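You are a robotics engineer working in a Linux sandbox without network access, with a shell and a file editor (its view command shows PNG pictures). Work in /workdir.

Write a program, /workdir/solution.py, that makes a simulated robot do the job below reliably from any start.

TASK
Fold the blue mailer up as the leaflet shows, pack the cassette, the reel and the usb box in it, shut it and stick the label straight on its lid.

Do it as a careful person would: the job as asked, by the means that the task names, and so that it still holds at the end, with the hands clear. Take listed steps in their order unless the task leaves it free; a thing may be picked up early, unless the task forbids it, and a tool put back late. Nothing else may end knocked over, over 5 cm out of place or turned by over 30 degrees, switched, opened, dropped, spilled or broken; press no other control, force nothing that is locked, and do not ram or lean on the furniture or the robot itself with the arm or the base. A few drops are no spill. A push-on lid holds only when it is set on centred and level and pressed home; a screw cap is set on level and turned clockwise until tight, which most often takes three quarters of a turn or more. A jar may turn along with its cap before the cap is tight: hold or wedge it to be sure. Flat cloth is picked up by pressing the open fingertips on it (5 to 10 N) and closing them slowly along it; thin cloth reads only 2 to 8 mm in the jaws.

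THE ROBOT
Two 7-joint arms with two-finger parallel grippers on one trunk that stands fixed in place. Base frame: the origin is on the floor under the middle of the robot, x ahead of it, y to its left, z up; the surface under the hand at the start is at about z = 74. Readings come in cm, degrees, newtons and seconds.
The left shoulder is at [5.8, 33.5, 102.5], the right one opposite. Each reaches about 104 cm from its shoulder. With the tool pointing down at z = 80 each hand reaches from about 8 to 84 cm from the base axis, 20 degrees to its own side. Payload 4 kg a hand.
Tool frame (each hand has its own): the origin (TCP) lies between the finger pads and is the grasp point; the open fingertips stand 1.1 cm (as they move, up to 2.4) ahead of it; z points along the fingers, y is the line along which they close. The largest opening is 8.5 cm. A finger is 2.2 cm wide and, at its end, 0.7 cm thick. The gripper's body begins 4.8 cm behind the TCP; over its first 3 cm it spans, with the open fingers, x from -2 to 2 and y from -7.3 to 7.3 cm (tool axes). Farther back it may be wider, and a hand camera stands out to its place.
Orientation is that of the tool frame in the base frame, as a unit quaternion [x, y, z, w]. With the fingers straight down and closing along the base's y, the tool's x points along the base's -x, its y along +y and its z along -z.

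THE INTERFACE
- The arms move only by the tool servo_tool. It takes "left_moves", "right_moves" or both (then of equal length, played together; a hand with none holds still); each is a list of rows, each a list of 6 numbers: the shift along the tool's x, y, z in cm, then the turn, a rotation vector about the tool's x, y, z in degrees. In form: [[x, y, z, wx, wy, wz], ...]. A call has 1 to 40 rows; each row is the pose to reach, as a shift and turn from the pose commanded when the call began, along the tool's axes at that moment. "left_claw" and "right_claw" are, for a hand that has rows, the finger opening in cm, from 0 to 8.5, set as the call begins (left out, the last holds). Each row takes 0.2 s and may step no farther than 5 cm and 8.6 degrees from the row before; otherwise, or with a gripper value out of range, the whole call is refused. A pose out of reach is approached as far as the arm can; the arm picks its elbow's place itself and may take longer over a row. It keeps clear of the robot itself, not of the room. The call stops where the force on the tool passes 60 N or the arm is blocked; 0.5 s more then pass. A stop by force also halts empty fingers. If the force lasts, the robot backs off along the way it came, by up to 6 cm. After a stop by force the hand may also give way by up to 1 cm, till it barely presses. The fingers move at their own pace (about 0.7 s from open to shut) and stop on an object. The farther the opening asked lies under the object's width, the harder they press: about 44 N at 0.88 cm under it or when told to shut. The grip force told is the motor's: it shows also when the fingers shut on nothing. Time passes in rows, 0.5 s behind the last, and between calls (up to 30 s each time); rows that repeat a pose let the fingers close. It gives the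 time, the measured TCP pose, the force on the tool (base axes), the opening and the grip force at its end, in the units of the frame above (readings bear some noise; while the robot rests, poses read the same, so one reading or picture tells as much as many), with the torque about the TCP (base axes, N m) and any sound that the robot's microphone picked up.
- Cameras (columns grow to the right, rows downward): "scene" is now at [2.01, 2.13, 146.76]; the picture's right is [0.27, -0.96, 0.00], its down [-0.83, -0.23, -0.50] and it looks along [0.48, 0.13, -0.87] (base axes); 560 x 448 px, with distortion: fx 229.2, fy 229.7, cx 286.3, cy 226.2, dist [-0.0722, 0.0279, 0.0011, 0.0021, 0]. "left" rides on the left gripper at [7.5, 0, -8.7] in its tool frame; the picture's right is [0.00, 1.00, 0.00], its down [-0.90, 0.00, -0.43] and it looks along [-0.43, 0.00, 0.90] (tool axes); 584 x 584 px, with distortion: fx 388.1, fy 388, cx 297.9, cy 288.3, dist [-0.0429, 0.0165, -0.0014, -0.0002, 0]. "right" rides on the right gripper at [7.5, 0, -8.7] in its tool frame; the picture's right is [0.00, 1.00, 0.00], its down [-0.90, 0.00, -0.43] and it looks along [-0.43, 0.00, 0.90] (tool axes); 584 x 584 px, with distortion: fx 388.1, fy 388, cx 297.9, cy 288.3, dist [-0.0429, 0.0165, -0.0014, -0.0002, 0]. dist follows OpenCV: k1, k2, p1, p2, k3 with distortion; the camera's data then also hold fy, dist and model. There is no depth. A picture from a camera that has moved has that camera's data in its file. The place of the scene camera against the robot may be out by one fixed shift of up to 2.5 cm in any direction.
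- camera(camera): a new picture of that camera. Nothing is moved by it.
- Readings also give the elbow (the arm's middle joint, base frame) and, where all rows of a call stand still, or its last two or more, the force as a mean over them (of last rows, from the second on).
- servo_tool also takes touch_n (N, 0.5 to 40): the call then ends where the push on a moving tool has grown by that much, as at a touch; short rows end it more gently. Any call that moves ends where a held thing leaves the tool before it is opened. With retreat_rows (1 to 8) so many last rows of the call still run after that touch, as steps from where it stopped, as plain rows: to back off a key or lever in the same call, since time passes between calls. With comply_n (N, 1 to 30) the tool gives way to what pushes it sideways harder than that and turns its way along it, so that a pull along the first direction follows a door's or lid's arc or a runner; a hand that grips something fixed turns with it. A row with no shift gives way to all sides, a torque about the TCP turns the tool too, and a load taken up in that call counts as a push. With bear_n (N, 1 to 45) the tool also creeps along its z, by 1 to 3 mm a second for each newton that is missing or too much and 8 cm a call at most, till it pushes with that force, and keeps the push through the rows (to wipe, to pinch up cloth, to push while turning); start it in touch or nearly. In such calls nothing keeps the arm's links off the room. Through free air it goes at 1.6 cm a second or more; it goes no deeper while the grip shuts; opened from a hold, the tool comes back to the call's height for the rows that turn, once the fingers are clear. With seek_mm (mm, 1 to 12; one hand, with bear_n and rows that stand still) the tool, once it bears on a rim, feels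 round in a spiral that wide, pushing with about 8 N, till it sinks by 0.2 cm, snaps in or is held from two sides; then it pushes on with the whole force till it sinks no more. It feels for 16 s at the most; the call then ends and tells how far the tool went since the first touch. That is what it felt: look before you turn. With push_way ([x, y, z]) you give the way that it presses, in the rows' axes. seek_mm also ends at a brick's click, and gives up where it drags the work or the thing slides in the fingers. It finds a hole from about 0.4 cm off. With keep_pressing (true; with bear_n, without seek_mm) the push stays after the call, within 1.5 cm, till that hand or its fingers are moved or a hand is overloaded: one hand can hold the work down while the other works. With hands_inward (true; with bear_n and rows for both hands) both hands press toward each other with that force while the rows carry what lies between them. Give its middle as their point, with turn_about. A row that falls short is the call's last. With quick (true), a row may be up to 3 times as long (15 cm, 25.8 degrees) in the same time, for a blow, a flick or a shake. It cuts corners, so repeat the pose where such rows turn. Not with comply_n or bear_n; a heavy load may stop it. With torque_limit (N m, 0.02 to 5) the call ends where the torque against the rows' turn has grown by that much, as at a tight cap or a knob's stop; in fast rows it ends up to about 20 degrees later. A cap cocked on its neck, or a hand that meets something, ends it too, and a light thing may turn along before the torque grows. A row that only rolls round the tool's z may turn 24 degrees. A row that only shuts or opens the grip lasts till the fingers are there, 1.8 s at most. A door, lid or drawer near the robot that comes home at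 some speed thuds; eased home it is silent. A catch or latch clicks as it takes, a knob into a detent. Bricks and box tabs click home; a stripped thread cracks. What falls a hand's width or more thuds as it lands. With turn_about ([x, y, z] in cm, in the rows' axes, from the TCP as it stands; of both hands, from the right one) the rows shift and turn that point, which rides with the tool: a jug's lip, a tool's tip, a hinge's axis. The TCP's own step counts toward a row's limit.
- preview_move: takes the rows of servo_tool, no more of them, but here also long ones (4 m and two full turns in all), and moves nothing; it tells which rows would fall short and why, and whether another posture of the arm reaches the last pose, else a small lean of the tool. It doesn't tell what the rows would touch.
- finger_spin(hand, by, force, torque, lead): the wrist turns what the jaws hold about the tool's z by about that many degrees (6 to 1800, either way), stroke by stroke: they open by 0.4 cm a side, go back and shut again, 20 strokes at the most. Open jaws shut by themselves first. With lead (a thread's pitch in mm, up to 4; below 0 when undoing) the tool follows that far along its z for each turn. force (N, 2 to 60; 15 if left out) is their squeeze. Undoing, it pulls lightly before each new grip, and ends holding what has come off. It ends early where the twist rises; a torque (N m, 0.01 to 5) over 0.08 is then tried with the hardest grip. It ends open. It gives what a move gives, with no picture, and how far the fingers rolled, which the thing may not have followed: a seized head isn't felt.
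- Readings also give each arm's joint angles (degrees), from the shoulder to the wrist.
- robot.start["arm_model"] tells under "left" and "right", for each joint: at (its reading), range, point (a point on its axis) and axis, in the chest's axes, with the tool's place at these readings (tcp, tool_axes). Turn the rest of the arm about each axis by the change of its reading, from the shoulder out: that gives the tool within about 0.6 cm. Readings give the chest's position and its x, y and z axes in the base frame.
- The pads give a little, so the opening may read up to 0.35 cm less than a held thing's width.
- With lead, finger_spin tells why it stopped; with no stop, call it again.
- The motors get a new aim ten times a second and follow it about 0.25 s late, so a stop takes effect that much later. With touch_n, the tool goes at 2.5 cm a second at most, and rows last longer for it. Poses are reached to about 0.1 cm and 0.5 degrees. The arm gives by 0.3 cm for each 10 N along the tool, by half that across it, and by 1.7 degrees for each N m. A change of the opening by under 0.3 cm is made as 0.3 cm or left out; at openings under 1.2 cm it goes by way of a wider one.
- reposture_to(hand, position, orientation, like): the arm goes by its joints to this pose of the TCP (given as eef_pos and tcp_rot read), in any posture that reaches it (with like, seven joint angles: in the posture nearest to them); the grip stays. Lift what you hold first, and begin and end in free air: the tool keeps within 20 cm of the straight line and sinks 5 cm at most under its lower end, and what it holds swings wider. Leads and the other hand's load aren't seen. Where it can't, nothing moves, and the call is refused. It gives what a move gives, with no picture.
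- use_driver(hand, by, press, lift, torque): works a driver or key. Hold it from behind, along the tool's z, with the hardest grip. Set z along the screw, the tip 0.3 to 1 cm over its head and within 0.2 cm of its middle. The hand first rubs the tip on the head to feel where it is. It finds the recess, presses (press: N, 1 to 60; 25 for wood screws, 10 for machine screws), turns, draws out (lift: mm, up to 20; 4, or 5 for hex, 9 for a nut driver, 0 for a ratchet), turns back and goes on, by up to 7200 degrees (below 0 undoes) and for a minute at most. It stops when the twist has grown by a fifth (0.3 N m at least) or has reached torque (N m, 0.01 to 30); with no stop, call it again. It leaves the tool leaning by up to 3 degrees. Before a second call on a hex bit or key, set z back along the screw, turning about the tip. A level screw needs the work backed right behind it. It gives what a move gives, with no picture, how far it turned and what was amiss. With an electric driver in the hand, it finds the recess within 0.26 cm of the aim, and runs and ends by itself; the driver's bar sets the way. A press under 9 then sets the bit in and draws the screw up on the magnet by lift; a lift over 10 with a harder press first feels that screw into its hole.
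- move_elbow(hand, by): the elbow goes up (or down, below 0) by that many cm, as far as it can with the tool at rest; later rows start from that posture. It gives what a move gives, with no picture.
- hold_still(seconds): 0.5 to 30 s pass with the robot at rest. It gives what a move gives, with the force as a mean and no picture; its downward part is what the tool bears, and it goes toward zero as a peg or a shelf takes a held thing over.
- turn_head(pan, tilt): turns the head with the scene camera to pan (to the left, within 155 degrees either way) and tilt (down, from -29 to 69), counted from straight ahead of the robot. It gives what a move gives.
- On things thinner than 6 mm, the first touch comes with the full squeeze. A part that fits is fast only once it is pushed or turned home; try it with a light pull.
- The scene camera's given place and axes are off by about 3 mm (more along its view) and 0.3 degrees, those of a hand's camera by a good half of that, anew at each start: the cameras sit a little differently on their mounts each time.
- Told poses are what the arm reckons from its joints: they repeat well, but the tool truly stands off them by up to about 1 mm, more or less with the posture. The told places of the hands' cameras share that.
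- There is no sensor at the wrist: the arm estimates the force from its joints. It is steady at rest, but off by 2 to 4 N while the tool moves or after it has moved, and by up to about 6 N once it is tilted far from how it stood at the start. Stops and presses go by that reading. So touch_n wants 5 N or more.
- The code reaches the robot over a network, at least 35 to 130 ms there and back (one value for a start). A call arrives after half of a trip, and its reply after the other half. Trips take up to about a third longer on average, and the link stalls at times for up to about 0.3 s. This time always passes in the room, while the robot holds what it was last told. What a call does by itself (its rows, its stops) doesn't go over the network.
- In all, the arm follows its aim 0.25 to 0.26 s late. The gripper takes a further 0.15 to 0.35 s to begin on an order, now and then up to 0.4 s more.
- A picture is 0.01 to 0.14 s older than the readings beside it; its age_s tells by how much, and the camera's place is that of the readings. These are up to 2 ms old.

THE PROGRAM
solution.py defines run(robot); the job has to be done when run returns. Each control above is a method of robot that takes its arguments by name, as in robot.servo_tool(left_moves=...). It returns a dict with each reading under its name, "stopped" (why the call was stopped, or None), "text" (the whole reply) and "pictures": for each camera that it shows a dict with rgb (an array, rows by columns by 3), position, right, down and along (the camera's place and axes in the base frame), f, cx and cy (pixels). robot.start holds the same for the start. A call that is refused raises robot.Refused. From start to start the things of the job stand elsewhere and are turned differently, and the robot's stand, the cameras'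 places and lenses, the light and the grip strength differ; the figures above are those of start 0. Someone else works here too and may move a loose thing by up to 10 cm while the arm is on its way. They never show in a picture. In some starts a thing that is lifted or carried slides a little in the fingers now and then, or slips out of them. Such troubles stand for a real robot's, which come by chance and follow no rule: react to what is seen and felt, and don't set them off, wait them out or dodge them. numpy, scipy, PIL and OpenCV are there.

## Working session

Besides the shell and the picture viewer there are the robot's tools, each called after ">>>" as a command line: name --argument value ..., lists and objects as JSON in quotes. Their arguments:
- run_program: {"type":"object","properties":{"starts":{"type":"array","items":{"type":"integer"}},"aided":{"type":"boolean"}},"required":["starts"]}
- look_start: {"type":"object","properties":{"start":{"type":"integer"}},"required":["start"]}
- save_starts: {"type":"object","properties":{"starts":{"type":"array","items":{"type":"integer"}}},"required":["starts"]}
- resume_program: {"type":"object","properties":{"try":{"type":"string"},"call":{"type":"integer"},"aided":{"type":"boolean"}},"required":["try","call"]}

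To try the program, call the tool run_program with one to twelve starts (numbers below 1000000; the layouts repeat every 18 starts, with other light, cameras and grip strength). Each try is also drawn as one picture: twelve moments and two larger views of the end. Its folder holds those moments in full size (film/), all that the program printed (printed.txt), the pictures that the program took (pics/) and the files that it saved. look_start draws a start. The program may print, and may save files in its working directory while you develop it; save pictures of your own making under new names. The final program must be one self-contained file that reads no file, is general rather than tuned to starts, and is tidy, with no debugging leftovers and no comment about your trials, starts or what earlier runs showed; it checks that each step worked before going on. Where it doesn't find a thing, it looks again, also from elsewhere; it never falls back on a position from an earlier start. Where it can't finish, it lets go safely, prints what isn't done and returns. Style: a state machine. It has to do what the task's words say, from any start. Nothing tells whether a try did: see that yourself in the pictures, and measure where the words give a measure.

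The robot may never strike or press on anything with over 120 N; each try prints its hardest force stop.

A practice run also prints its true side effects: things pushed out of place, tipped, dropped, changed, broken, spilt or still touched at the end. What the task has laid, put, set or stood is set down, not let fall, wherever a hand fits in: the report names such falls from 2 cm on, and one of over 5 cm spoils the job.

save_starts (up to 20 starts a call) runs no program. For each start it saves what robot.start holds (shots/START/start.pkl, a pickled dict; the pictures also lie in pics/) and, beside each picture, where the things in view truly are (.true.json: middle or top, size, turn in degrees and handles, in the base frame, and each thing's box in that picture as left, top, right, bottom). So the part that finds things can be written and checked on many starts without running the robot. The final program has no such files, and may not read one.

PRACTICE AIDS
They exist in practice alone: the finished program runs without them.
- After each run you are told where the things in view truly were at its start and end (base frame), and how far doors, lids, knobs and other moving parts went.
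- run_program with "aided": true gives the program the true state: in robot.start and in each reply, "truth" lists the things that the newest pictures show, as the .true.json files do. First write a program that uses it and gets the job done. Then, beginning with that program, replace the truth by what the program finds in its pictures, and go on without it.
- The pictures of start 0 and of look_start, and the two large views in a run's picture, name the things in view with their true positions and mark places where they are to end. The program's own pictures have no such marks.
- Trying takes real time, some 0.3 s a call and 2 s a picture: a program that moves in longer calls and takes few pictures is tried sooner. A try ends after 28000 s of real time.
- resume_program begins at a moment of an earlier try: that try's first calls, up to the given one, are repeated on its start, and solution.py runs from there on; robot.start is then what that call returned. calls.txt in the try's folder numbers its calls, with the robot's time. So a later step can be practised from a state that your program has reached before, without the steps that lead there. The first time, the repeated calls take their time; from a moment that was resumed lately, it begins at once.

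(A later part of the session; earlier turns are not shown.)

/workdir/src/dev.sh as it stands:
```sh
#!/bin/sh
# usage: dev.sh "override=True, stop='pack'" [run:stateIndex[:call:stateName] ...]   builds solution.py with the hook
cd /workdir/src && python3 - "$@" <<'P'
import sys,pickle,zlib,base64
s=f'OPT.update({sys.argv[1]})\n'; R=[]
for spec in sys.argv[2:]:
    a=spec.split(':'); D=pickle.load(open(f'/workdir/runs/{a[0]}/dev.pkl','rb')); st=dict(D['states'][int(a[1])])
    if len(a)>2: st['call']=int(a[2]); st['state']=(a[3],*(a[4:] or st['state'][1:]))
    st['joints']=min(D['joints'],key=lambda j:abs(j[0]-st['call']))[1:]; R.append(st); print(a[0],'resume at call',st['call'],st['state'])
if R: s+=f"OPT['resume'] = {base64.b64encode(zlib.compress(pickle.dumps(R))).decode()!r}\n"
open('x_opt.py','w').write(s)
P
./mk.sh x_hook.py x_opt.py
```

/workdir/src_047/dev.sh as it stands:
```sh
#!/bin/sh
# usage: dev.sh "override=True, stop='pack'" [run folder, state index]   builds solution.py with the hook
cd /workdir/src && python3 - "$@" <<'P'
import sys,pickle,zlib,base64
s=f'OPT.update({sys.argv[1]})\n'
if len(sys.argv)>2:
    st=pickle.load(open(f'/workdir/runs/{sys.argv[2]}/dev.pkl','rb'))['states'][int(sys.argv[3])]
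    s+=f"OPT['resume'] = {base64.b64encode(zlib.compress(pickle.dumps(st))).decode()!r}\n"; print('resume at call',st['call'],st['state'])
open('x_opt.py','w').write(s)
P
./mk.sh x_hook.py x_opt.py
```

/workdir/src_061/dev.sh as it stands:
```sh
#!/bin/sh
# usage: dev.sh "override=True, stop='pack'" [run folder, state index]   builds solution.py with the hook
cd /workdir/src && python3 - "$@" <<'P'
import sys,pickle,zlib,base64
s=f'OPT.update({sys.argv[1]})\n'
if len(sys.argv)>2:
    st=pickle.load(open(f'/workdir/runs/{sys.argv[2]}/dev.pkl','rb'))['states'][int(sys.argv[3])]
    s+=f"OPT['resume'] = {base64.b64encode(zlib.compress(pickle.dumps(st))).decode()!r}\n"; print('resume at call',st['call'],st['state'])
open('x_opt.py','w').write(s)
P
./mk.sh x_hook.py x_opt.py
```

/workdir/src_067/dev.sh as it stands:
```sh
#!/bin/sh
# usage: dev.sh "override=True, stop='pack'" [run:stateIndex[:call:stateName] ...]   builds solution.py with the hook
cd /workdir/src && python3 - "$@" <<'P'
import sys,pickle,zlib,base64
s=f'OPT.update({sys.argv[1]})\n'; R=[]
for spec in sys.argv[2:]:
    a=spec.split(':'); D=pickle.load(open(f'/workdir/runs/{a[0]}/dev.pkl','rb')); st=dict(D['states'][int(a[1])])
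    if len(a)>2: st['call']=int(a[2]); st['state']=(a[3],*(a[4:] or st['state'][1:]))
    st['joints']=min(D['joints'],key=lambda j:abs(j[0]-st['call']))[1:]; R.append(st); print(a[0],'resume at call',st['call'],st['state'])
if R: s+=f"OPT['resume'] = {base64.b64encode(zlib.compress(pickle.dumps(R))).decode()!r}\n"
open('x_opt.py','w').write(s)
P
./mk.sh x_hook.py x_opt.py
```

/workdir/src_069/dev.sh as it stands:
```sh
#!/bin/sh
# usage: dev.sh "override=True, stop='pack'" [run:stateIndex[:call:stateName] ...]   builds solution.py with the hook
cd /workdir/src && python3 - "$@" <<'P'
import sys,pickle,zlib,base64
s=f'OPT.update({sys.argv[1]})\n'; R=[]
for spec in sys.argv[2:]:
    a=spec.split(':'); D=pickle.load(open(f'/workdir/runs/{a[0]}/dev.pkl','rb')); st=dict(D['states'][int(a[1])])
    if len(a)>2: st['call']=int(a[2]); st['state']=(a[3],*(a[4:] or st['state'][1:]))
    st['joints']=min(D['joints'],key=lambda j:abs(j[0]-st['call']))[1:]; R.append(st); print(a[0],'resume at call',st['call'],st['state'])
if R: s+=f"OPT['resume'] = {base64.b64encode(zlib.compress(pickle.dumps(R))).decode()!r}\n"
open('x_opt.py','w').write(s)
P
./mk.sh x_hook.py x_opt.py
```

```bash
cd /workdir/src; ./dev.sh "fails=6, override=False"
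```

```text
(no output)
```

>>> run_program --starts '[73,92,97,98,105,108,111,113,114,117,119,122]' --aided true

```text
start 73: the program ran to its end; ended at 1049 s after 495 calls; force stops 0; side effects: none; picture: runs/070_start73/film.png
truly, at the start (base frame, cm): blue mailer middle [48.9, -8.1, 74.2], turned 163.0 degrees; cassette middle [38.9, -42.5, 74.8], turned 170.0 degrees; blue mailer inside top [48.8, -8.4, 74.3], turned 163.0 degrees; reel middle [71.0, -36.7, 74.8], turned -152.0 degrees; usb box middle [59.0, -37.0, 74.8], turned -112.0 degrees; label middle [37.2, 26.6, 81.5], turned -89.0 degrees; blue mailer right front ear middle [40.5, 3.7, 74.2], turned to -0.0 degrees (shut 90.0, open 0.0); blue mailer front wall middle [51.5, 0.4, 74.2], turned to -0.0 degrees (shut 90.0, open 0.0); blue mailer right outer wall middle [36.9, -4.3, 74.2], turned to 0.0 degrees (shut 90.0, open 0.0); blue mailer right wall top middle [33.4, -3.2, 74.2], turned to -0.0 degrees (shut 90.0, open 0.0); blue mailer right inner wall middle [30.1, -2.2, 74.2], turned to -0.0 degrees (shut 90.0, open 0.0); blue mailer left front ear middle [62.5, -3.1, 74.2], turned to -0.0 degrees (shut 90.0, open 0.0); blue mailer tuck flap middle [41.2, -32.9, 74.1], turned to 0.0 degrees (shut 90.0, open 0.0); blue mailer right back ear middle [35.3, -13.0, 74.2], turned to -0.0 degrees (shut 90.0, open 0.0); blue mailer back wall middle [46.2, -16.6, 74.2], turned to -0.0 degrees (shut 90.0, open 0.0); blue mailer left lid wing middle [53.8, -28.1, 74.2], turned to -0.0 degrees (shut 90.0, open 0.0)
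truly, at the end (base frame, cm): blue mailer middle [45.6, -19.5, 74.1], turned -88.0 degrees; label middle [45.5, -21.6, 80.6], turned -88.0 degrees; blue mailer right wall top middle [45.9, -28.5, 80.6], turned to 91.0 degrees (shut 90.0, open 0.0); blue mailer right lid wing middle [46.0, -27.2, 78.1], turned to 102.0 degrees (shut 90.0, open 0.0); leaflet middle [63.1, 36.7, 87.3], turned -92.0 degrees; blue mailer right outer wall middle [45.9, -28.8, 77.4], turned to 89.6 degrees (shut 90.0, open 0.0); blue mailer right inner wall middle [45.9, -28.1, 77.4], turned to 88.4 degrees (shut 90.0, open 0.0); blue mailer right front ear middle [42.7, -28.6, 77.3], turned to 89.5 degrees (shut 90.0, open 0.0); label feeder middle [40.9, 26.7, 77.7], turned -89.0 degrees; blue mailer lid middle [45.7, -19.5, 80.4], turned to 91.5 degrees (shut 90.0, open 0.0); blue mailer back wall middle [51.2, -19.3, 77.4], turned to 90.9 degrees (shut 90.0, open 0.0); blue mailer front wall middle [39.9, -19.6, 77.4], turned to 89.4 degrees (shut 90.0, open 0.0); blue mailer tuck flap middle [40.2, -19.6, 77.3], turned to 88.1 degrees (shut 90.0, open 0.0); blue mailer left wall top middle [45.3, -10.5, 80.6], turned to 91.1 degrees (shut 90.0, open 0.0); blue mailer left lid wing middle [45.5, -11.8, 78.1], turned to 101.6 degrees (shut 90.0, open 0.0); blue mailer left inner wall middle [45.3, -10.8, 77.4], turned to 88.3 degrees (shut 90.0, open 0.0)
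truly, parts that move: blue mailer right front ear turns from 90 (shut) to 0 (open) degrees: -0 at the start, -75.4 to 151.5 on the way, 89.5 at the end; blue mailer front wall turns from 90 (shut) to 0 (open) degrees: -0 at the start, -0 to 160.2 on the way, 89.4 at the end; blue mailer right outer wall turns from 90 (shut) to 0 (open) degrees: 0 at the start, 0 to 90.4 on the way, 89.6 at the end; blue mailer right wall top turns from 90 (shut) to 0 (open) degrees: -0 at the start, -0.1 to 94.5 on the way, 91 at the end; blue mailer right inner wall turns from 90 (shut) to 0 (open) degrees: -0 at the start, -0 to 108.6 on the way, 88.4 at the end; blue mailer left front ear turns from 90 (shut) to 0 (open) degrees: -0 at the start, -75.4 to 153.9 on the way, 89.5 at the end; blue mailer tuck flap turns from 90 (shut) to 0 (open) degrees: 0 at the start, -0.5 to 115 on the way, 88.1 at the end; blue mailer right back ear turns from 90 (shut) to 0 (open) degrees: -0 at the start, -75.8 to 153.7 on the way, 89.5 at the end
Trying to pack the cassette, the reel and the usb box: the right hand was stopped: stopped in row 4 (right hand): the held thing left the tool; the commanded pose is now the measured one

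start 92: the program ran to its end; ended at 977 s after 468 calls; force stops 0; side effects: none; picture: runs/070_start92/film.png
truly, at the start (base frame, cm): blue mailer middle [49.4, -2.5, 74.2], turned 10.0 degrees; cassette middle [34.5, -24.1, 74.8], turned -128.0 degrees; blue mailer inside top [49.3, -2.1, 74.3], turned 10.0 degrees; reel middle [50.5, -21.8, 74.8], turned -19.0 degrees; usb box middle [64.8, -27.2, 74.8], turned 18.0 degrees; label middle [34.9, 37.6, 81.5], turned -86.0 degrees; blue mailer back wall middle [47.9, 6.3, 74.2], turned to -0.0 degrees (shut 90.0, open 0.0); blue mailer lid middle [46.4, 14.9, 74.2], turned to -0.0 degrees (shut 90.0, open 0.0); blue mailer left back ear middle [36.6, 4.2, 74.2], turned to -0.0 degrees (shut 90.0, open 0.0); blue mailer left lid wing middle [36.0, 13.1, 74.2], turned to -0.0 degrees (shut 90.0, open 0.0); blue mailer right back ear middle [59.3, 8.0, 74.2], turned to -0.0 degrees (shut 90.0, open 0.0); blue mailer right lid wing middle [56.9, 16.7, 74.2], turned to -0.0 degrees (shut 90.0, open 0.0); blue mailer left outer wall middle [37.0, -4.6, 74.2], turned to 0.0 degrees (shut 90.0, open 0.0); blue mailer tuck flap middle [45.0, 23.1, 74.1], turned to 0.0 degrees (shut 90.0, open 0.0); blue mailer left wall top middle [33.4, -5.2, 74.2], turned to -0.0 degrees (shut 90.0, open 0.0); blue mailer right outer wall middle [61.8, -0.4, 74.2], turned to 0.0 degrees (shut 90.0, open 0.0)
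truly, at the end (base frame, cm): label middle [43.2, -13.0, 80.6], turned -89.0 degrees; label feeder middle [38.7, 37.9, 77.7], turned -86.0 degrees; leaflet middle [59.5, 46.1, 87.3], turned -80.0 degrees; blue mailer right wall top middle [43.3, -20.0, 80.6], turned to 92.0 degrees (shut 90.0, open 0.0); blue mailer right outer wall middle [43.3, -20.3, 77.4], turned to 89.6 degrees (shut 90.0, open 0.0); blue mailer right lid wing middle [43.4, -18.6, 78.1], turned to 101.8 degrees (shut 90.0, open 0.0); blue mailer right inner wall middle [43.3, -19.6, 77.4], turned to 87.3 degrees (shut 90.0, open 0.0); blue mailer right front ear middle [40.1, -20.0, 77.3], turned to 89.5 degrees (shut 90.0, open 0.0); blue mailer lid middle [43.1, -10.9, 80.4], turned to 91.5 degrees (shut 90.0, open 0.0); blue mailer back wall middle [48.7, -10.8, 77.4], turned to 90.9 degrees (shut 90.0, open 0.0); blue mailer tuck flap middle [37.7, -11.1, 77.3], turned to 88.1 degrees (shut 90.0, open 0.0); blue mailer front wall middle [37.4, -11.1, 77.4], turned to 89.4 degrees (shut 90.0, open 0.0); blue mailer left wall top middle [42.9, -1.9, 80.6], turned to 91.6 degrees (shut 90.0, open 0.0); blue mailer left lid wing middle [43.0, -3.2, 78.1], turned to 101.4 degrees (shut 90.0, open 0.0); blue mailer left inner wall middle [42.9, -2.3, 77.4], turned to 87.8 degrees (shut 90.0, open 0.0); blue mailer left outer wall middle [42.9, -1.6, 77.4], turned to 89.6 degrees (shut 90.0, open 0.0)
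truly, parts that move: blue mailer back wall turns from 90 (shut) to 0 (open) degrees: -0 at the start, -0 to 160.8 on the way, 90.9 at the end; blue mailer lid turns from 90 (shut) to 0 (open) degrees: -0 at the start, -45.1 to 91.5 on the way, 91.5 at the end; blue mailer left back ear turns from 90 (shut) to 0 (open) degrees: -0 at the start, -77.2 to 149.4 on the way, 89.5 at the end; blue mailer left lid wing turns from 90 (shut) to 0 (open) degrees: -0 at the start, -0 to 172 on the way, 101.4 at the end; blue mailer right back ear turns from 90 (shut) to 0 (open) degrees: -0 at the start, -77.2 to 152.5 on the way, 89.5 at the end; blue mailer right lid wing turns from 90 (shut) to 0 (open) degrees: -0 at the start, -0 to 172 on the way, 101.8 at the end; blue mailer left outer wall turns from 90 (shut) to 0 (open) degrees: 0 at the start, 0 to 90.4 on the way, 89.6 at the end; blue mailer tuck flap turns from 90 (shut) to 0 (open) degrees: 0 at the start, -0.4 to 115 on the way, 88.1 at the end
Trying to pack the cassette, the reel and the usb box: the fingers did not get the cassette

start 97: the program ran to its end; ended at 955 s after 465 calls; force stops 0; side effects: none; picture: runs/070_start97/film.png
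truly, at the start (base frame, cm): blue mailer middle [61.6, -4.5, 74.2], turned 36.0 degrees; cassette middle [49.4, -28.2, 74.8], turned 18.0 degrees; blue mailer inside top [61.4, -4.2, 74.3], turned 36.0 degrees; reel middle [69.2, -34.5, 74.8], turned -132.0 degrees; usb box middle [80.3, -18.3, 74.8], turned -13.0 degrees; label middle [53.3, 37.5, 81.5], turned -90.0 degrees; blue mailer left front ear middle [57.3, -18.3, 74.2], turned to -0.0 degrees (shut 90.0, open 0.0); blue mailer left inner wall middle [45.6, -15.9, 74.2], turned to -0.0 degrees (shut 90.0, open 0.0); blue mailer lid middle [51.3, 9.9, 74.2], turned to -0.0 degrees (shut 90.0, open 0.0); blue mailer left lid wing middle [42.7, 3.7, 74.2], turned to -0.0 degrees (shut 90.0, open 0.0); blue mailer tuck flap middle [46.5, 16.7, 74.1], turned to 0.0 degrees (shut 90.0, open 0.0); blue mailer left wall top middle [48.4, -13.9, 74.2], turned to -0.0 degrees (shut 90.0, open 0.0); blue mailer left outer wall middle [51.3, -11.8, 74.2], turned to 0.0 degrees (shut 90.0, open 0.0); blue mailer back wall middle [56.4, 2.8, 74.2], turned to -0.0 degrees (shut 90.0, open 0.0); blue mailer left back ear middle [47.1, -4.0, 74.2], turned to -0.0 degrees (shut 90.0, open 0.0); blue mailer front wall middle [66.8, -11.7, 74.2], turned to -0.0 degrees (shut 90.0, open 0.0)
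truly, at the end (base frame, cm): label middle [45.5, -9.0, 80.6], turned -90.0 degrees; label feeder middle [57.1, 37.5, 77.7], turned -90.0 degrees; blue mailer right wall top middle [45.5, -15.8, 80.6], turned to 92.0 degrees (shut 90.0, open 0.0); blue mailer right outer wall middle [45.5, -16.1, 77.4], turned to 89.6 degrees (shut 90.0, open 0.0); blue mailer right inner wall middle [45.5, -15.4, 77.4], turned to 87.4 degrees (shut 90.0, open 0.0); blue mailer right lid wing middle [45.6, -14.5, 78.1], turned to 101.6 degrees (shut 90.0, open 0.0); blue mailer right front ear middle [42.3, -15.8, 77.3], turned to 89.5 degrees (shut 90.0, open 0.0); blue mailer lid middle [45.6, -6.8, 80.4], turned to 91.5 degrees (shut 90.0, open 0.0); blue mailer back wall middle [51.1, -6.8, 77.4], turned to 90.9 degrees (shut 90.0, open 0.0); blue mailer front wall middle [39.9, -6.8, 77.4], turned to 89.4 degrees (shut 90.0, open 0.0); blue mailer tuck flap middle [40.2, -6.8, 77.3], turned to 88.1 degrees (shut 90.0, open 0.0); blue mailer left wall top middle [45.6, 2.2, 80.6], turned to 91.3 degrees (shut 90.0, open 0.0); leaflet middle [78.1, 50.0, 87.3], turned -90.0 degrees; blue mailer left outer wall middle [45.6, 2.6, 77.4], turned to 89.6 degrees (shut 90.0, open 0.0); blue mailer left front ear middle [42.4, 2.2, 77.3], turned to 89.5 degrees (shut 90.0, open 0.0); blue mailer left inner wall middle [45.6, 1.8, 77.4], turned to 88.1 degrees (shut 90.0, open 0.0)
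truly, parts that move: blue mailer left front ear turns from 90 (shut) to 0 (open) degrees: -0 at the start, -77.8 to 153.9 on the way, 89.5 at the end; blue mailer left inner wall turns from 90 (shut) to 0 (open) degrees: -0 at the start, -0 to 109.2 on the way, 88.1 at the end; blue mailer lid turns from 90 (shut) to 0 (open) degrees: -0 at the start, -45.8 to 91.5 on the way, 91.5 at the end; blue mailer left lid wing turns from 90 (shut) to 0 (open) degrees: -0 at the start, -0 to 172 on the way, 101.8 at the end; blue mailer tuck flap turns from 90 (shut) to 0 (open) degrees: 0 at the start, 0 to 115 on the way, 88.1 at the end; blue mailer left wall top turns from 90 (shut) to 0 (open) degrees: -0 at the start, -0 to 98.6 on the way, 91.3 at the end; blue mailer left outer wall turns from 90 (shut) to 0 (open) degrees: 0 at the start, 0 to 90.4 on the way, 89.6 at the end; blue mailer back wall turns from 90 (shut) to 0 (open) degrees: -0 at the start, -0 to 160.1 on the way, 90.9 at the end
Trying to clear the items away and turn the blank square to the robot: the fingers did not get the usb box

start 98: the program ran to its end; ended at 1003 s after 492 calls; force stops 0; side effects: none; picture: runs/070_start98/film.png
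truly, at the start (base frame, cm): blue mailer middle [36.6, -1.1, 74.1], turned -123.0 degrees; cassette middle [36.4, -25.2, 74.8], turned 143.0 degrees; blue mailer inside top [36.9, -1.4, 74.3], turned -123.0 degrees; reel middle [51.7, -11.4, 75.1], turned -133.0 degrees; usb box middle [64.9, -14.7, 75.0], turned 138.0 degrees; label middle [29.2, 46.1, 81.5], turned -103.0 degrees; blue mailer left inner wall middle [47.2, 15.5, 74.1], turned to 0.0 degrees (shut 90.0, open 0.0); blue mailer left wall top middle [45.3, 12.5, 74.1], turned to -0.0 degrees (shut 90.0, open 0.0); blue mailer left outer wall middle [43.4, 9.5, 74.1], turned to -0.0 degrees (shut 90.0, open 0.0); blue mailer left back ear middle [50.2, 3.8, 74.1], turned to 0.0 degrees (shut 90.0, open 0.0); blue mailer left front ear middle [35.4, 13.3, 74.1], turned to -0.0 degrees (shut 90.0, open 0.0); blue mailer right lid wing middle [45.7, -19.6, 74.1], turned to 0.0 degrees (shut 90.0, open 0.0); blue mailer left lid wing middle [57.2, -1.7, 74.1], turned to 0.0 degrees (shut 90.0, open 0.0); blue mailer right back ear middle [37.8, -15.6, 74.1], turned to 0.0 degrees (shut 90.0, open 0.0); blue mailer tuck flap middle [58.5, -15.2, 74.1], turned to -0.0 degrees (shut 90.0, open 0.0); blue mailer lid middle [51.4, -10.7, 74.1], turned to -0.0 degrees (shut 90.0, open 0.0)
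truly, at the end (base frame, cm): label middle [42.6, -8.7, 80.6], turned -94.0 degrees; leaflet middle [58.9, 48.3, 87.3], turned -88.0 degrees; blue mailer right wall top middle [42.1, -15.7, 80.6], turned to 91.8 degrees (shut 90.0, open 0.0); label feeder middle [32.8, 45.3, 77.7], turned -103.0 degrees; blue mailer right outer wall middle [42.1, -16.0, 77.4], turned to 89.6 degrees (shut 90.0, open 0.0); blue mailer right inner wall middle [42.2, -15.3, 77.4], turned to 87.6 degrees (shut 90.0, open 0.0); blue mailer right lid wing middle [42.4, -14.4, 78.1], turned to 101.6 degrees (shut 90.0, open 0.0); blue mailer right front ear middle [39.0, -15.4, 77.3], turned to 89.5 degrees (shut 90.0, open 0.0); blue mailer lid middle [42.9, -6.7, 80.4], turned to 91.5 degrees (shut 90.0, open 0.0); blue mailer back wall middle [48.4, -7.1, 77.4], turned to 90.9 degrees (shut 90.0, open 0.0); blue mailer tuck flap middle [37.5, -6.3, 77.3], turned to 88.1 degrees (shut 90.0, open 0.0); blue mailer front wall middle [37.2, -6.2, 77.4], turned to 89.4 degrees (shut 90.0, open 0.0); blue mailer left wall top middle [43.5, 2.3, 80.6], turned to 91.1 degrees (shut 90.0, open 0.0); blue mailer left outer wall middle [43.6, 2.6, 77.4], turned to 89.6 degrees (shut 90.0, open 0.0); blue mailer left front ear middle [40.4, 2.6, 77.3], turned to 89.5 degrees (shut 90.0, open 0.0); blue mailer left inner wall middle [43.5, 1.9, 77.4], turned to 88.3 degrees (shut 90.0, open 0.0)
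truly, parts that move: blue mailer left inner wall turns from 90 (shut) to 0 (open) degrees: 0 at the start, 0 to 109.7 on the way, 88.3 at the end; blue mailer left wall top turns from 90 (shut) to 0 (open) degrees: -0 at the start, -0 to 97.9 on the way, 91.1 at the end; blue mailer left outer wall turns from 90 (shut) to 0 (open) degrees: -0 at the start, -0 to 90.4 on the way, 89.6 at the end; blue mailer left back ear turns from 90 (shut) to 0 (open) degrees: 0 at the start, -78 to 150.5 on the way, 89.5 at the end; blue mailer left front ear turns from 90 (shut) to 0 (open) degrees: -0 at the start, -77.8 to 153.1 on the way, 89.5 at the end; blue mailer right lid wing turns from 90 (shut) to 0 (open) degrees: 0 at the start, 0 to 172 on the way, 101.6 at the end; blue mailer left lid wing turns from 90 (shut) to 0 (open) degrees: 0 at the start, 0 to 172 on the way, 101.8 at the end; blue mailer right back ear turns from 90 (shut) to 0 (open) degrees: 0 at the start, -78 to 149.9 on the way, 89.5 at the end
Trying to clear the items away and turn the blank square to the robot: the fingers did not get the cassette

start 105: the program ran to its end; ended at 481 s after 200 calls; force stops 0; side effects: none; picture: runs/070_start105/film.png
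truly, at the start (base frame, cm): blue mailer middle [39.0, -4.8, 74.1], turned -103.0 degrees; cassette middle [52.5, -30.5, 74.8], turned -63.0 degrees; blue mailer inside top [39.4, -4.9, 74.3], turned -103.0 degrees; reel middle [57.5, -41.0, 74.8], turned 33.0 degrees; usb box middle [68.9, -38.3, 74.8], turned -83.0 degrees; label middle [45.4, 32.8, 81.5], turned -98.0 degrees; blue mailer left outer wall middle [41.8, 7.5, 74.1], turned to -0.0 degrees (shut 90.0, open 0.0); blue mailer left front ear middle [33.0, 8.4, 74.1], turned to -0.0 degrees (shut 90.0, open 0.0); blue mailer left wall top middle [42.6, 11.0, 74.1], turned to 0.0 degrees (shut 90.0, open 0.0); blue mailer front wall middle [30.3, -2.8, 74.1], turned to 0.0 degrees (shut 90.0, open 0.0); blue mailer right lid wing middle [53.8, -19.1, 74.1], turned to 0.0 degrees (shut 90.0, open 0.0); blue mailer left inner wall middle [43.4, 14.4, 74.1], turned to 0.0 degrees (shut 90.0, open 0.0); blue mailer left back ear middle [50.1, 4.5, 74.1], turned to 0.0 degrees (shut 90.0, open 0.0); blue mailer right back ear middle [45.0, -18.0, 74.1], turned to 0.0 degrees (shut 90.0, open 0.0); blue mailer right inner wall middle [34.6, -24.0, 74.1], turned to 0.0 degrees (shut 90.0, open 0.0); blue mailer back wall middle [47.7, -6.8, 74.1], turned to -0.0 degrees (shut 90.0, open 0.0)
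truly, at the end (base frame, cm): blue mailer middle [45.9, -13.2, 74.1], turned -94.0 degrees; cassette middle [39.1, -42.6, 74.8], turned -180.0 degrees; blue mailer inside top [46.3, -13.2, 74.3], turned -94.0 degrees; reel middle [57.5, -41.0, 74.8], turned 33.0 degrees; usb box middle [68.9, -38.8, 74.8], turned 0.0 degrees; label middle [45.4, 32.8, 81.5], turned -98.0 degrees; blue mailer right lid wing middle [51.1, -24.2, 86.1], turned to 1.3 degrees (shut 90.0, open 0.0); blue mailer left lid wing middle [52.7, -3.1, 86.1], turned to 0.1 degrees (shut 90.0, open 0.0); blue mailer tuck flap middle [52.9, -13.7, 94.4], turned to 0.7 degrees (shut 90.0, open 0.0); blue mailer lid middle [51.9, -13.6, 86.1], turned to -9.7 degrees (shut 90.0, open 0.0); blue mailer left front ear middle [43.4, -4.1, 77.2], turned to 91.0 degrees (shut 90.0, open 0.0); blue mailer right front ear middle [42.1, -22.0, 77.2], turned to 89.4 degrees (shut 90.0, open 0.0); blue mailer right back ear middle [48.2, -22.6, 77.2], turned to 86.1 degrees (shut 90.0, open 0.0); blue mailer left back ear middle [49.5, -4.4, 77.2], turned to 89.1 degrees (shut 90.0, open 0.0); blue mailer right wall top middle [44.7, -29.3, 74.2], turned to 0.0 degrees (shut 90.0, open 0.0); blue mailer right outer wall middle [45.0, -25.8, 74.2], turned to 0.0 degrees (shut 90.0, open 0.0)
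truly, parts that move: blue mailer left outer wall turns from 90 (shut) to 0 (open) degrees: -0 at the start, -0 to 3.1 on the way, 0 at the end; blue mailer left front ear turns from 90 (shut) to 0 (open) degrees: -0 at the start, -77.4 to 156.1 on the way, 91 at the end; blue mailer left wall top turns from 90 (shut) to 0 (open) degrees: 0 at the start, 0 to 0.2 on the way, 0.2 at the end; blue mailer front wall turns from 90 (shut) to 0 (open) degrees: 0 at the start, 0 to 160.9 on the way, 90.6 at the end; blue mailer right lid wing turns from 90 (shut) to 0 (open) degrees: 0 at the start, 0 to 1.4 on the way, 1.3 at the end; blue mailer left inner wall turns from 90 (shut) to 0 (open) degrees: 0 at the start, 0 to 0 on the way, 0 at the end; blue mailer left back ear turns from 90 (shut) to 0 (open) degrees: 0 at the start, -76.8 to 152.4 on the way, 89.1 at the end; blue mailer right back ear turns from 90 (shut) to 0 (open) degrees: 0 at the start, -76.8 to 149.3 on the way, 86.1 at the end
Not done: could not stand the front and back walls square; the steps after it were left out.

start 108: the program ran to its end; ended at 593 s after 270 calls; force stops 0; side effects: none; picture: runs/070_start108/film.png
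truly, at the start (base frame, cm): blue mailer middle [36.4, 7.8, 74.1], turned -84.0 degrees; cassette middle [72.3, -25.7, 74.8], turned -89.0 degrees; blue mailer inside top [36.8, 7.9, 74.3], turned -84.0 degrees; reel middle [40.7, -22.5, 74.8], turned 64.0 degrees; usb box middle [55.3, -14.8, 74.8], turned 44.0 degrees; label middle [41.5, 45.1, 81.5], turned -111.0 degrees; blue mailer left back ear middle [43.8, 20.2, 74.1], turned to 0.0 degrees (shut 90.0, open 0.0); blue mailer left lid wing middle [52.8, 20.2, 74.1], turned to 0.0 degrees (shut 90.0, open 0.0); label feeder middle [45.0, 43.8, 77.7], turned -111.0 degrees; blue mailer left wall top middle [34.6, 23.9, 74.1], turned to 0.0 degrees (shut 90.0, open 0.0); blue mailer left outer wall middle [35.0, 20.3, 74.1], turned to -0.0 degrees (shut 90.0, open 0.0); blue mailer left inner wall middle [34.2, 27.4, 74.1], turned to 0.0 degrees (shut 90.0, open 0.0); blue mailer lid middle [53.9, 9.7, 74.1], turned to -0.0 degrees (shut 90.0, open 0.0); blue mailer back wall middle [45.2, 8.8, 74.1], turned to -0.0 degrees (shut 90.0, open 0.0); blue mailer right inner wall middle [38.5, -11.8, 74.1], turned to 0.0 degrees (shut 90.0, open 0.0); blue mailer tuck flap middle [62.2, 10.6, 74.1], turned to -0.0 degrees (shut 90.0, open 0.0)
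truly, at the end (base frame, cm): blue mailer middle [47.6, -7.4, 74.1], turned -90.0 degrees; cassette middle [72.7, -27.6, 74.8], turned 0.0 degrees; blue mailer inside top [48.0, -7.4, 74.3], turned -90.0 degrees; reel middle [35.0, -24.6, 74.8], turned 64.0 degrees; usb box middle [63.4, -20.1, 74.8], turned 90.0 degrees; label middle [41.5, 45.1, 81.5], turned -111.0 degrees; blue mailer left lid wing middle [54.1, 3.3, 86.1], turned to 0.1 degrees (shut 90.0, open 0.0); blue mailer right lid wing middle [54.2, -17.9, 86.1], turned to 1.3 degrees (shut 90.0, open 0.0); blue mailer tuck flap middle [55.6, -7.3, 94.3], turned to 0.6 degrees (shut 90.0, open 0.0); blue mailer right wall top middle [47.7, -16.4, 80.6], turned to 92.8 degrees (shut 90.0, open 0.0); blue mailer lid middle [54.1, -7.3, 86.1], turned to -10.6 degrees (shut 90.0, open 0.0); blue mailer right outer wall middle [47.7, -16.7, 77.4], turned to 89.6 degrees (shut 90.0, open 0.0); blue mailer left front ear middle [44.4, 1.5, 77.3], turned to 90.7 degrees (shut 90.0, open 0.0); blue mailer right inner wall middle [47.7, -16.0, 77.4], turned to 86.6 degrees (shut 90.0, open 0.0); blue mailer left back ear middle [50.6, 1.6, 77.2], turned to 89.8 degrees (shut 90.0, open 0.0); blue mailer left wall top middle [47.5, 8.8, 74.2], turned to 0.1 degrees (shut 90.0, open 0.0)
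truly, parts that move: blue mailer left back ear turns from 90 (shut) to 0 (open) degrees: 0 at the start, -77.4 to 153.6 on the way, 89.8 at the end; blue mailer left lid wing turns from 90 (shut) to 0 (open) degrees: 0 at the start, 0 to 0.1 on the way, 0.1 at the end; blue mailer left wall top turns from 90 (shut) to 0 (open) degrees: 0 at the start, 0 to 0.2 on the way, 0.1 at the end; blue mailer left outer wall turns from 90 (shut) to 0 (open) degrees: -0 at the start, -0 to 2.9 on the way, 0 at the end; blue mailer left inner wall turns from 90 (shut) to 0 (open) degrees: 0 at the start, 0 to 0 on the way, 0 at the end; blue mailer lid turns from 90 (shut) to 0 (open) degrees: -0 at the start, -45.9 to 10.1 on the way, -10.6 at the end; blue mailer back wall turns from 90 (shut) to 0 (open) degrees: -0 at the start, -0 to 160.8 on the way, 90.5 at the end; blue mailer right inner wall turns from 90 (shut) to 0 (open) degrees: 0 at the start, 0 to 108.9 on the way, 86.6 at the end
Not done: could not stand the front and back walls square; the steps after it were left out.

start 111: the program ran to its end; ended at 993 s after 473 calls; force stops 0; side effects: none; picture: runs/070_start111/film.png
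truly, at the start (base frame, cm): blue mailer middle [53.5, -6.8, 74.1], turned -53.0 degrees; cassette middle [76.1, -18.6, 74.8], turned 150.0 degrees; blue mailer inside top [53.8, -6.6, 74.3], turned -53.0 degrees; reel middle [47.6, -31.1, 74.8], turned -171.0 degrees; usb box middle [57.2, -29.8, 74.8], turned -128.0 degrees; label middle [41.1, 36.1, 81.5], turned -69.0 degrees; blue mailer left back ear middle [53.6, 7.6, 74.1], turned to 0.0 degrees (shut 90.0, open 0.0); blue mailer left lid wing middle [61.2, 12.2, 74.1], turned to 0.0 degrees (shut 90.0, open 0.0); blue mailer left inner wall middle [41.6, 8.9, 74.1], turned to 0.0 degrees (shut 90.0, open 0.0); blue mailer left wall top middle [43.8, 6.1, 74.1], turned to 0.0 degrees (shut 90.0, open 0.0); blue mailer left outer wall middle [45.9, 3.2, 74.1], turned to -0.0 degrees (shut 90.0, open 0.0); blue mailer right front ear middle [53.4, -21.3, 74.1], turned to -0.0 degrees (shut 90.0, open 0.0); label feeder middle [44.6, 37.4, 77.7], turned -69.0 degrees; blue mailer right inner wall middle [65.3, -22.6, 74.1], turned to 0.0 degrees (shut 90.0, open 0.0); blue mailer right wall top middle [63.2, -19.8, 74.1], turned to 0.0 degrees (shut 90.0, open 0.0); blue mailer back wall middle [60.6, -1.5, 74.1], turned to -0.0 degrees (shut 90.0, open 0.0)
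truly, at the end (base frame, cm): label middle [45.6, -10.6, 80.6], turned -90.0 degrees; label feeder middle [44.6, 37.4, 77.7], turned -69.0 degrees; blue mailer right wall top middle [45.5, -17.4, 80.6], turned to 90.6 degrees (shut 90.0, open 0.0); blue mailer right outer wall middle [45.5, -17.8, 77.4], turned to 89.6 degrees (shut 90.0, open 0.0); blue mailer right inner wall middle [45.5, -17.0, 77.4], turned to 88.7 degrees (shut 90.0, open 0.0); blue mailer right lid wing middle [45.6, -16.1, 78.1], turned to 102.0 degrees (shut 90.0, open 0.0); blue mailer right front ear middle [42.3, -17.4, 77.3], turned to 89.5 degrees (shut 90.0, open 0.0); leaflet middle [67.4, 48.4, 87.3], turned -86.0 degrees; blue mailer lid middle [45.5, -8.4, 80.4], turned to 91.5 degrees (shut 90.0, open 0.0); blue mailer back wall middle [51.0, -8.4, 77.4], turned to 91.0 degrees (shut 90.0, open 0.0); blue mailer front wall middle [39.7, -8.4, 77.4], turned to 89.4 degrees (shut 90.0, open 0.0); blue mailer tuck flap middle [40.0, -8.4, 77.3], turned to 88.1 degrees (shut 90.0, open 0.0); blue mailer left wall top middle [45.4, 0.6, 80.6], turned to 91.4 degrees (shut 90.0, open 0.0); blue mailer left lid wing middle [45.5, -0.7, 78.1], turned to 102.0 degrees (shut 90.0, open 0.0); blue mailer left outer wall middle [45.4, 1.0, 77.4], turned to 89.6 degrees (shut 90.0, open 0.0); blue mailer left front ear middle [42.2, 0.6, 77.3], turned to 89.5 degrees (shut 90.0, open 0.0)
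truly, parts that move: blue mailer left back ear turns from 90 (shut) to 0 (open) degrees: 0 at the start, -74 to 150.2 on the way, 89.5 at the end; blue mailer left lid wing turns from 90 (shut) to 0 (open) degrees: 0 at the start, 0 to 172 on the way, 102 at the end; blue mailer left inner wall turns from 90 (shut) to 0 (open) degrees: 0 at the start, 0 to 109.5 on the way, 88 at the end; blue mailer left wall top turns from 90 (shut) to 0 (open) degrees: 0 at the start, 0 to 97.8 on the way, 91.4 at the end; blue mailer left outer wall turns from 90 (shut) to 0 (open) degrees: -0 at the start, -0 to 90.4 on the way, 89.6 at the end; blue mailer right front ear turns from 90 (shut) to 0 (open) degrees: -0 at the start, -76.2 to 148.5 on the way, 89.5 at the end; blue mailer right inner wall turns from 90 (shut) to 0 (open) degrees: 0 at the start, 0 to 109.4 on the way, 88.7 at the end; blue mailer right wall top turns from 90 (shut) to 0 (open) degrees: 0 at the start, 0 to 94.2 on the way, 90.6 at the end
Trying to clear the items away and turn the blank square to the robot: the fingers did not get the reel

start 113: the program ran to its end; ended at 967 s after 454 calls; force stops 0; side effects: none; picture: runs/070_start113/film.png
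truly, at the start (base frame, cm): blue mailer middle [54.8, -6.3, 74.2], turned -65.0 degrees; cassette middle [42.6, -36.1, 74.8], turned 32.0 degrees; blue mailer inside top [55.1, -6.1, 74.3], turned -65.0 degrees; reel middle [75.8, -31.2, 74.8], turned 153.0 degrees; usb box middle [67.6, -42.3, 74.8], turned 164.0 degrees; label middle [44.6, 27.4, 81.5], turned -71.0 degrees; blue mailer left wall top middle [47.9, 8.4, 74.2], turned to 0.0 degrees (shut 90.0, open 0.0); blue mailer left outer wall middle [49.4, 5.1, 74.2], turned to -0.0 degrees (shut 90.0, open 0.0); blue mailer left inner wall middle [46.4, 11.6, 74.2], turned to 0.0 degrees (shut 90.0, open 0.0); blue mailer left front ear middle [42.0, 0.4, 74.2], turned to -0.0 degrees (shut 90.0, open 0.0); blue mailer left back ear middle [57.8, 7.9, 74.2], turned to -0.0 degrees (shut 90.0, open 0.0); blue mailer front wall middle [46.8, -10.0, 74.2], turned to -0.0 degrees (shut 90.0, open 0.0); label feeder middle [48.2, 28.6, 77.7], turned -71.0 degrees; blue mailer back wall middle [62.9, -2.5, 74.2], turned to -0.1 degrees (shut 90.0, open 0.0); blue mailer left lid wing middle [66.3, 10.8, 74.2], turned to -0.0 degrees (shut 90.0, open 0.0); blue mailer lid middle [70.8, 1.2, 74.2], turned to 0.1 degrees (shut 90.0, open 0.0)
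truly, at the end (base frame, cm): blue mailer middle [45.8, -19.5, 74.1], turned -88.0 degrees; label middle [46.0, -21.4, 80.6], turned -88.0 degrees; blue mailer right wall top middle [46.1, -28.5, 80.6], turned to 90.8 degrees (shut 90.0, open 0.0); label feeder middle [48.1, 28.6, 77.7], turned -71.0 degrees; blue mailer right lid wing middle [46.2, -27.2, 78.1], turned to 102.0 degrees (shut 90.0, open 0.0); blue mailer right outer wall middle [46.1, -28.8, 77.4], turned to 89.6 degrees (shut 90.0, open 0.0); blue mailer right inner wall middle [46.1, -28.1, 77.4], turned to 88.6 degrees (shut 90.0, open 0.0); blue mailer right front ear middle [42.9, -28.6, 77.3], turned to 89.5 degrees (shut 90.0, open 0.0); blue mailer lid middle [45.9, -19.5, 80.4], turned to 91.5 degrees (shut 90.0, open 0.0); blue mailer front wall middle [40.1, -19.7, 77.4], turned to 89.4 degrees (shut 90.0, open 0.0); blue mailer tuck flap middle [40.4, -19.7, 77.3], turned to 88.1 degrees (shut 90.0, open 0.0); blue mailer back wall middle [51.4, -19.3, 77.4], turned to 90.9 degrees (shut 90.0, open 0.0); leaflet middle [70.0, 37.6, 87.3], turned -82.0 degrees; blue mailer left wall top middle [45.5, -10.5, 80.6], turned to 91.7 degrees (shut 90.0, open 0.0); blue mailer left lid wing middle [45.7, -11.8, 78.1], turned to 101.8 degrees (shut 90.0, open 0.0); blue mailer left inner wall middle [45.5, -10.9, 77.4], turned to 87.7 degrees (shut 90.0, open 0.0)
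truly, parts that move: blue mailer left wall top turns from 90 (shut) to 0 (open) degrees: 0 at the start, 0 to 98.5 on the way, 91.7 at the end; blue mailer left outer wall turns from 90 (shut) to 0 (open) degrees: -0 at the start, -0 to 90.4 on the way, 89.6 at the end; blue mailer left inner wall turns from 90 (shut) to 0 (open) degrees: 0 at the start, 0 to 101.3 on the way, 87.7 at the end; blue mailer left front ear turns from 90 (shut) to 0 (open) degrees: -0 at the start, -76.2 to 155.3 on the way, 89.5 at the end; blue mailer left back ear turns from 90 (shut) to 0 (open) degrees: -0 at the start, -75.4 to 154.4 on the way, 89.5 at the end; blue mailer front wall turns from 90 (shut) to 0 (open) degrees: -0 at the start, -0 to 160.5 on the way, 89.4 at the end; blue mailer back wall turns from 90 (shut) to 0 (open) degrees: -0.1 at the start, -0.1 to 160.2 on the way, 90.9 at the end; blue mailer left lid wing turns from 90 (shut) to 0 (open) degrees: -0 at the start, -0 to 172 on the way, 101.8 at the end

start 114: the program ran to its end; ended at 954 s after 464 calls; force stops 0; side effects: none; picture: runs/070_start114/film.png
truly, at the start (base frame, cm): blue mailer middle [45.4, 0.3, 74.1], turned -85.0 degrees; cassette middle [76.5, -14.8, 74.8], turned -70.0 degrees; blue mailer inside top [45.8, 0.3, 74.3], turned -85.0 degrees; reel middle [45.3, -29.3, 74.8], turned -78.0 degrees; usb box middle [64.8, -19.9, 74.8], turned 152.0 degrees; label middle [50.0, 43.0, 81.5], turned -73.0 degrees; blue mailer right inner wall middle [47.2, -19.3, 74.1], turned to 0.0 degrees (shut 90.0, open 0.0); blue mailer right wall top middle [46.9, -15.8, 74.1], turned to 0.0 degrees (shut 90.0, open 0.0); blue mailer left inner wall middle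 [43.5, 19.9, 74.1], turned to 0.0 degrees (shut 90.0, open 0.0); blue mailer left wall top middle [43.8, 16.4, 74.1], turned to 0.0 degrees (shut 90.0, open 0.0); blue mailer right outer wall middle [46.6, -12.3, 74.1], turned to -0.0 degrees (shut 90.0, open 0.0); blue mailer left back ear middle [53.0, 12.6, 74.1], turned to 0.0 degrees (shut 90.0, open 0.0); blue mailer left outer wall middle [44.2, 12.8, 74.1], turned to -0.0 degrees (shut 90.0, open 0.0); blue mailer right front ear middle [37.7, -12.0, 74.1], turned to -0.0 degrees (shut 90.0, open 0.0); blue mailer right back ear middle [55.2, -10.3, 74.1], turned to 0.0 degrees (shut 90.0, open 0.0); label feeder middle [53.6, 44.1, 77.7], turned -73.0 degrees
truly, at the end (base frame, cm): label middle [44.1, -3.1, 80.6], turned -94.0 degrees; label feeder middle [53.6, 44.1, 77.7], turned -73.0 degrees; blue mailer right wall top middle [43.5, -10.0, 80.6], turned to 92.3 degrees (shut 90.0, open 0.0); blue mailer left wall top middle [44.9, 8.0, 80.6], turned to 91.5 degrees (shut 90.0, open 0.0); blue mailer right outer wall middle [43.5, -10.3, 77.4], turned to 89.6 degrees (shut 90.0, open 0.0); blue mailer right inner wall middle [43.5, -9.6, 77.4], turned to 87.0 degrees (shut 90.0, open 0.0); blue mailer right lid wing middle [43.7, -8.7, 78.1], turned to 101.5 degrees (shut 90.0, open 0.0); blue mailer right front ear middle [40.3, -9.7, 77.3], turned to 89.5 degrees (shut 90.0, open 0.0); blue mailer left outer wall middle [44.9, 8.3, 77.4], turned to 89.6 degrees (shut 90.0, open 0.0); blue mailer left front ear middle [41.7, 8.2, 77.3], turned to 89.5 degrees (shut 90.0, open 0.0); blue mailer left inner wall middle [44.9, 7.6, 77.4], turned to 87.9 degrees (shut 90.0, open 0.0); blue mailer left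 lid wing middle [44.9, 6.7, 78.1], turned to 101.9 degrees (shut 90.0, open 0.0); leaflet middle [73.1, 55.0, 87.3], turned -90.0 degrees; blue mailer lid middle [44.2, -1.0, 80.4], turned to 91.4 degrees (shut 90.0, open 0.0); blue mailer back wall middle [49.8, -1.4, 77.4], turned to 91.0 degrees (shut 90.0, open 0.0); blue mailer tuck flap middle [38.8, -0.6, 77.3], turned to 88.2 degrees (shut 90.0, open 0.0)
truly, parts that move: blue mailer right inner wall turns from 90 (shut) to 0 (open) degrees: 0 at the start, 0 to 102.6 on the way, 87 at the end; blue mailer right wall top turns from 90 (shut) to 0 (open) degrees: 0 at the start, 0 to 94.6 on the way, 92.3 at the end; blue mailer left inner wall turns from 90 (shut) to 0 (open) degrees: 0 at the start, 0 to 109.6 on the way, 87.9 at the end; blue mailer left wall top turns from 90 (shut) to 0 (open) degrees: 0 at the start, -0.1 to 98 on the way, 91.5 at the end; blue mailer right outer wall turns from 90 (shut) to 0 (open) degrees: -0 at the start, -0 to 90.4 on the way, 89.6 at the end; blue mailer left back ear turns from 90 (shut) to 0 (open) degrees: 0 at the start, -75.8 to 150.9 on the way, 89.5 at the end; blue mailer left outer wall turns from 90 (shut) to 0 (open) degrees: -0 at the start, -0 to 90.4 on the way, 89.6 at the end; blue mailer right front ear turns from 90 (shut) to 0 (open) degrees: -0 at the start, -77 to 150.7 on the way, 89.5 at the end
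Trying to clear the items away and turn the blank square to the robot: the right hand was stopped: stopped in row 6 (right hand): the held thing left the tool; the commanded pose is now the measured one

start 117: the program ran to its end; ended at 943 s after 449 calls; force stops 0; side effects: none; picture: runs/070_start117/film.png
truly, at the start (base frame, cm): blue mailer middle [54.5, 2.5, 74.1], turned -79.0 degrees; cassette middle [50.2, -31.7, 74.8], turned -97.0 degrees; blue mailer inside top [54.9, 2.6, 74.3], turned -79.0 degrees; reel middle [59.3, -26.7, 74.8], turned -89.0 degrees; usb box middle [71.5, -25.0, 74.8], turned 121.0 degrees; label middle [44.3, 35.6, 81.5], turned -83.0 degrees; blue mailer right inner wall middle [58.4, -16.8, 74.1], turned to 0.0 degrees (shut 90.0, open 0.0); blue mailer right wall top middle [57.7, -13.4, 74.1], turned to 0.0 degrees (shut 90.0, open 0.0); blue mailer right front ear middle [48.2, -10.5, 74.1], turned to -0.0 degrees (shut 90.0, open 0.0); blue mailer right outer wall middle [57.0, -9.9, 74.1], turned to -0.0 degrees (shut 90.0, open 0.0); blue mailer left front ear middle [43.7, 12.0, 74.1], turned to -0.0 degrees (shut 90.0, open 0.0); blue mailer left outer wall middle [52.1, 14.8, 74.1], turned to -0.0 degrees (shut 90.0, open 0.0); blue mailer left wall top middle [51.4, 18.4, 74.1], turned to 0.0 degrees (shut 90.0, open 0.0); blue mailer left inner wall middle [50.7, 21.8, 74.1], turned to 0.0 degrees (shut 90.0, open 0.0); blue mailer front wall middle [45.8, 0.7, 74.1], turned to 0.0 degrees (shut 90.0, open 0.0); blue mailer right back ear middle [65.4, -7.1, 74.1], turned to 0.0 degrees (shut 90.0, open 0.0)
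truly, at the end (base frame, cm): label middle [45.8, -10.7, 80.6], turned -88.0 degrees; label feeder middle [48.1, 36.1, 77.7], turned -83.0 degrees; blue mailer right wall top middle [45.8, -17.6, 80.6], turned to 91.3 degrees (shut 90.0, open 0.0); blue mailer right outer wall middle [45.8, -17.9, 77.4], turned to 89.6 degrees (shut 90.0, open 0.0); blue mailer right inner wall middle [45.8, -17.2, 77.4], turned to 88.1 degrees (shut 90.0, open 0.0); blue mailer right lid wing middle [45.9, -16.3, 78.1], turned to 101.7 degrees (shut 90.0, open 0.0); blue mailer right front ear middle [42.7, -17.6, 77.3], turned to 89.5 degrees (shut 90.0, open 0.0); leaflet middle [71.4, 48.1, 87.3], turned -84.0 degrees; blue mailer lid middle [45.7, -8.5, 80.4], turned to 91.5 degrees (shut 90.0, open 0.0); blue mailer back wall middle [51.2, -8.4, 77.4], turned to 90.9 degrees (shut 90.0, open 0.0); blue mailer front wall middle [40.0, -8.7, 77.4], turned to 89.4 degrees (shut 90.0, open 0.0); blue mailer tuck flap middle [40.3, -8.7, 77.3], turned to 88.1 degrees (shut 90.0, open 0.0); blue mailer left wall top middle [45.5, 0.5, 80.6], turned to 91.1 degrees (shut 90.0, open 0.0); blue mailer left lid wing middle [45.6, -0.8, 78.1], turned to 101.7 degrees (shut 90.0, open 0.0); blue mailer left outer wall middle [45.5, 0.8, 77.4], turned to 89.6 degrees (shut 90.0, open 0.0); blue mailer left front ear middle [42.3, 0.4, 77.3], turned to 89.5 degrees (shut 90.0, open 0.0)
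truly, parts that move: blue mailer right inner wall turns from 90 (shut) to 0 (open) degrees: 0 at the start, 0 to 103.9 on the way, 88.1 at the end; blue mailer right wall top turns from 90 (shut) to 0 (open) degrees: 0 at the start, 0 to 94.6 on the way, 91.3 at the end; blue mailer right front ear turns from 90 (shut) to 0 (open) degrees: -0 at the start, -77.6 to 152.9 on the way, 89.5 at the end; blue mailer right outer wall turns from 90 (shut) to 0 (open) degrees: -0 at the start, -0 to 90.4 on the way, 89.6 at the end; blue mailer left front ear turns from 90 (shut) to 0 (open) degrees: -0 at the start, -77.6 to 156.7 on the way, 89.5 at the end; blue mailer left outer wall turns from 90 (shut) to 0 (open) degrees: -0 at the start, -0 to 90.4 on the way, 89.6 at the end; blue mailer left wall top turns from 90 (shut) to 0 (open) degrees: 0 at the start, 0 to 97.8 on the way, 91.1 at the end; blue mailer left inner wall turns from 90 (shut) to 0 (open) degrees: 0 at the start, -0.1 to 109.4 on the way, 88.3 at the end
Trying to clear the items away and turn the blank square to the robot: the fingers did not get the reel

start 119: the program ran to its end; ended at 879 s after 398 calls; force stops 0; side effects: none; picture: runs/070_start119/film.png
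truly, at the start (base frame, cm): blue mailer middle [60.9, -9.7, 74.2], turned 35.0 degrees; cassette middle [71.8, -36.8, 74.8], turned -22.0 degrees; blue mailer inside top [60.7, -9.3, 74.3], turned 35.0 degrees; reel middle [48.7, -39.1, 74.8], turned 164.0 degrees; usb box middle [62.4, -34.0, 74.8], turned 66.0 degrees; label middle [47.1, 27.3, 81.5], turned -93.0 degrees; blue mailer left lid wing middle [42.1, -1.3, 74.2], turned to -0.0 degrees (shut 90.0, open 0.0); blue mailer tuck flap middle [46.0, 11.6, 74.1], turned to 0.0 degrees (shut 90.0, open 0.0); blue mailer lid middle [50.8, 4.8, 74.2], turned to -0.0 degrees (shut 90.0, open 0.0); blue mailer left back ear middle [46.5, -9.1, 74.2], turned to -0.0 degrees (shut 90.0, open 0.0); blue mailer back wall middle [55.8, -2.4, 74.2], turned to -0.0 degrees (shut 90.0, open 0.0); blue mailer right lid wing middle [59.5, 10.9, 74.2], turned to -0.0 degrees (shut 90.0, open 0.0); blue mailer left front ear middle [56.5, -23.4, 74.2], turned to -0.0 degrees (shut 90.0, open 0.0); label feeder middle [50.8, 27.1, 77.7], turned -93.0 degrees; blue mailer left inner wall middle [44.8, -21.0, 74.2], turned to -0.0 degrees (shut 90.0, open 0.0); blue mailer left outer wall middle [50.6, -16.9, 74.2], turned to 0.0 degrees (shut 90.0, open 0.0)
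truly, at the end (base frame, cm): blue mailer middle [46.1, -11.3, 74.1], turned -97.0 degrees; cassette middle [71.8, -36.8, 74.8], turned -22.0 degrees; blue mailer inside top [46.5, -11.3, 74.3], turned -97.0 degrees; reel middle [40.6, -40.0, 74.8], turned 164.0 degrees; usb box middle [63.6, -30.1, 74.8], turned 90.0 degrees; label middle [47.1, 27.3, 81.5], turned -93.0 degrees; blue mailer right lid wing middle [51.5, -22.7, 86.0], turned to 0.8 degrees (shut 90.0, open 0.0); blue mailer left lid wing middle [54.3, -1.6, 86.0], turned to 0.1 degrees (shut 90.0, open 0.0); blue mailer tuck flap middle [54.7, -12.4, 94.2], turned to 0.6 degrees (shut 90.0, open 0.0); blue mailer right wall top middle [45.0, -20.2, 80.6], turned to 93.7 degrees (shut 90.0, open 0.0); blue mailer lid middle [52.9, -12.1, 86.0], turned to -12.8 degrees (shut 90.0, open 0.0); blue mailer right outer wall middle [44.9, -20.5, 77.4], turned to 89.6 degrees (shut 90.0, open 0.0); blue mailer right inner wall middle [45.0, -19.8, 77.4], turned to 85.7 degrees (shut 90.0, open 0.0); blue mailer left front ear middle [44.3, -1.8, 77.2], turned to 87.8 degrees (shut 90.0, open 0.0); blue mailer left back ear middle [50.4, -2.6, 77.3], turned to 86.4 degrees (shut 90.0, open 0.0); blue mailer left wall top middle [48.2, 4.8, 74.2], turned to 0.1 degrees (shut 90.0, open 0.0)
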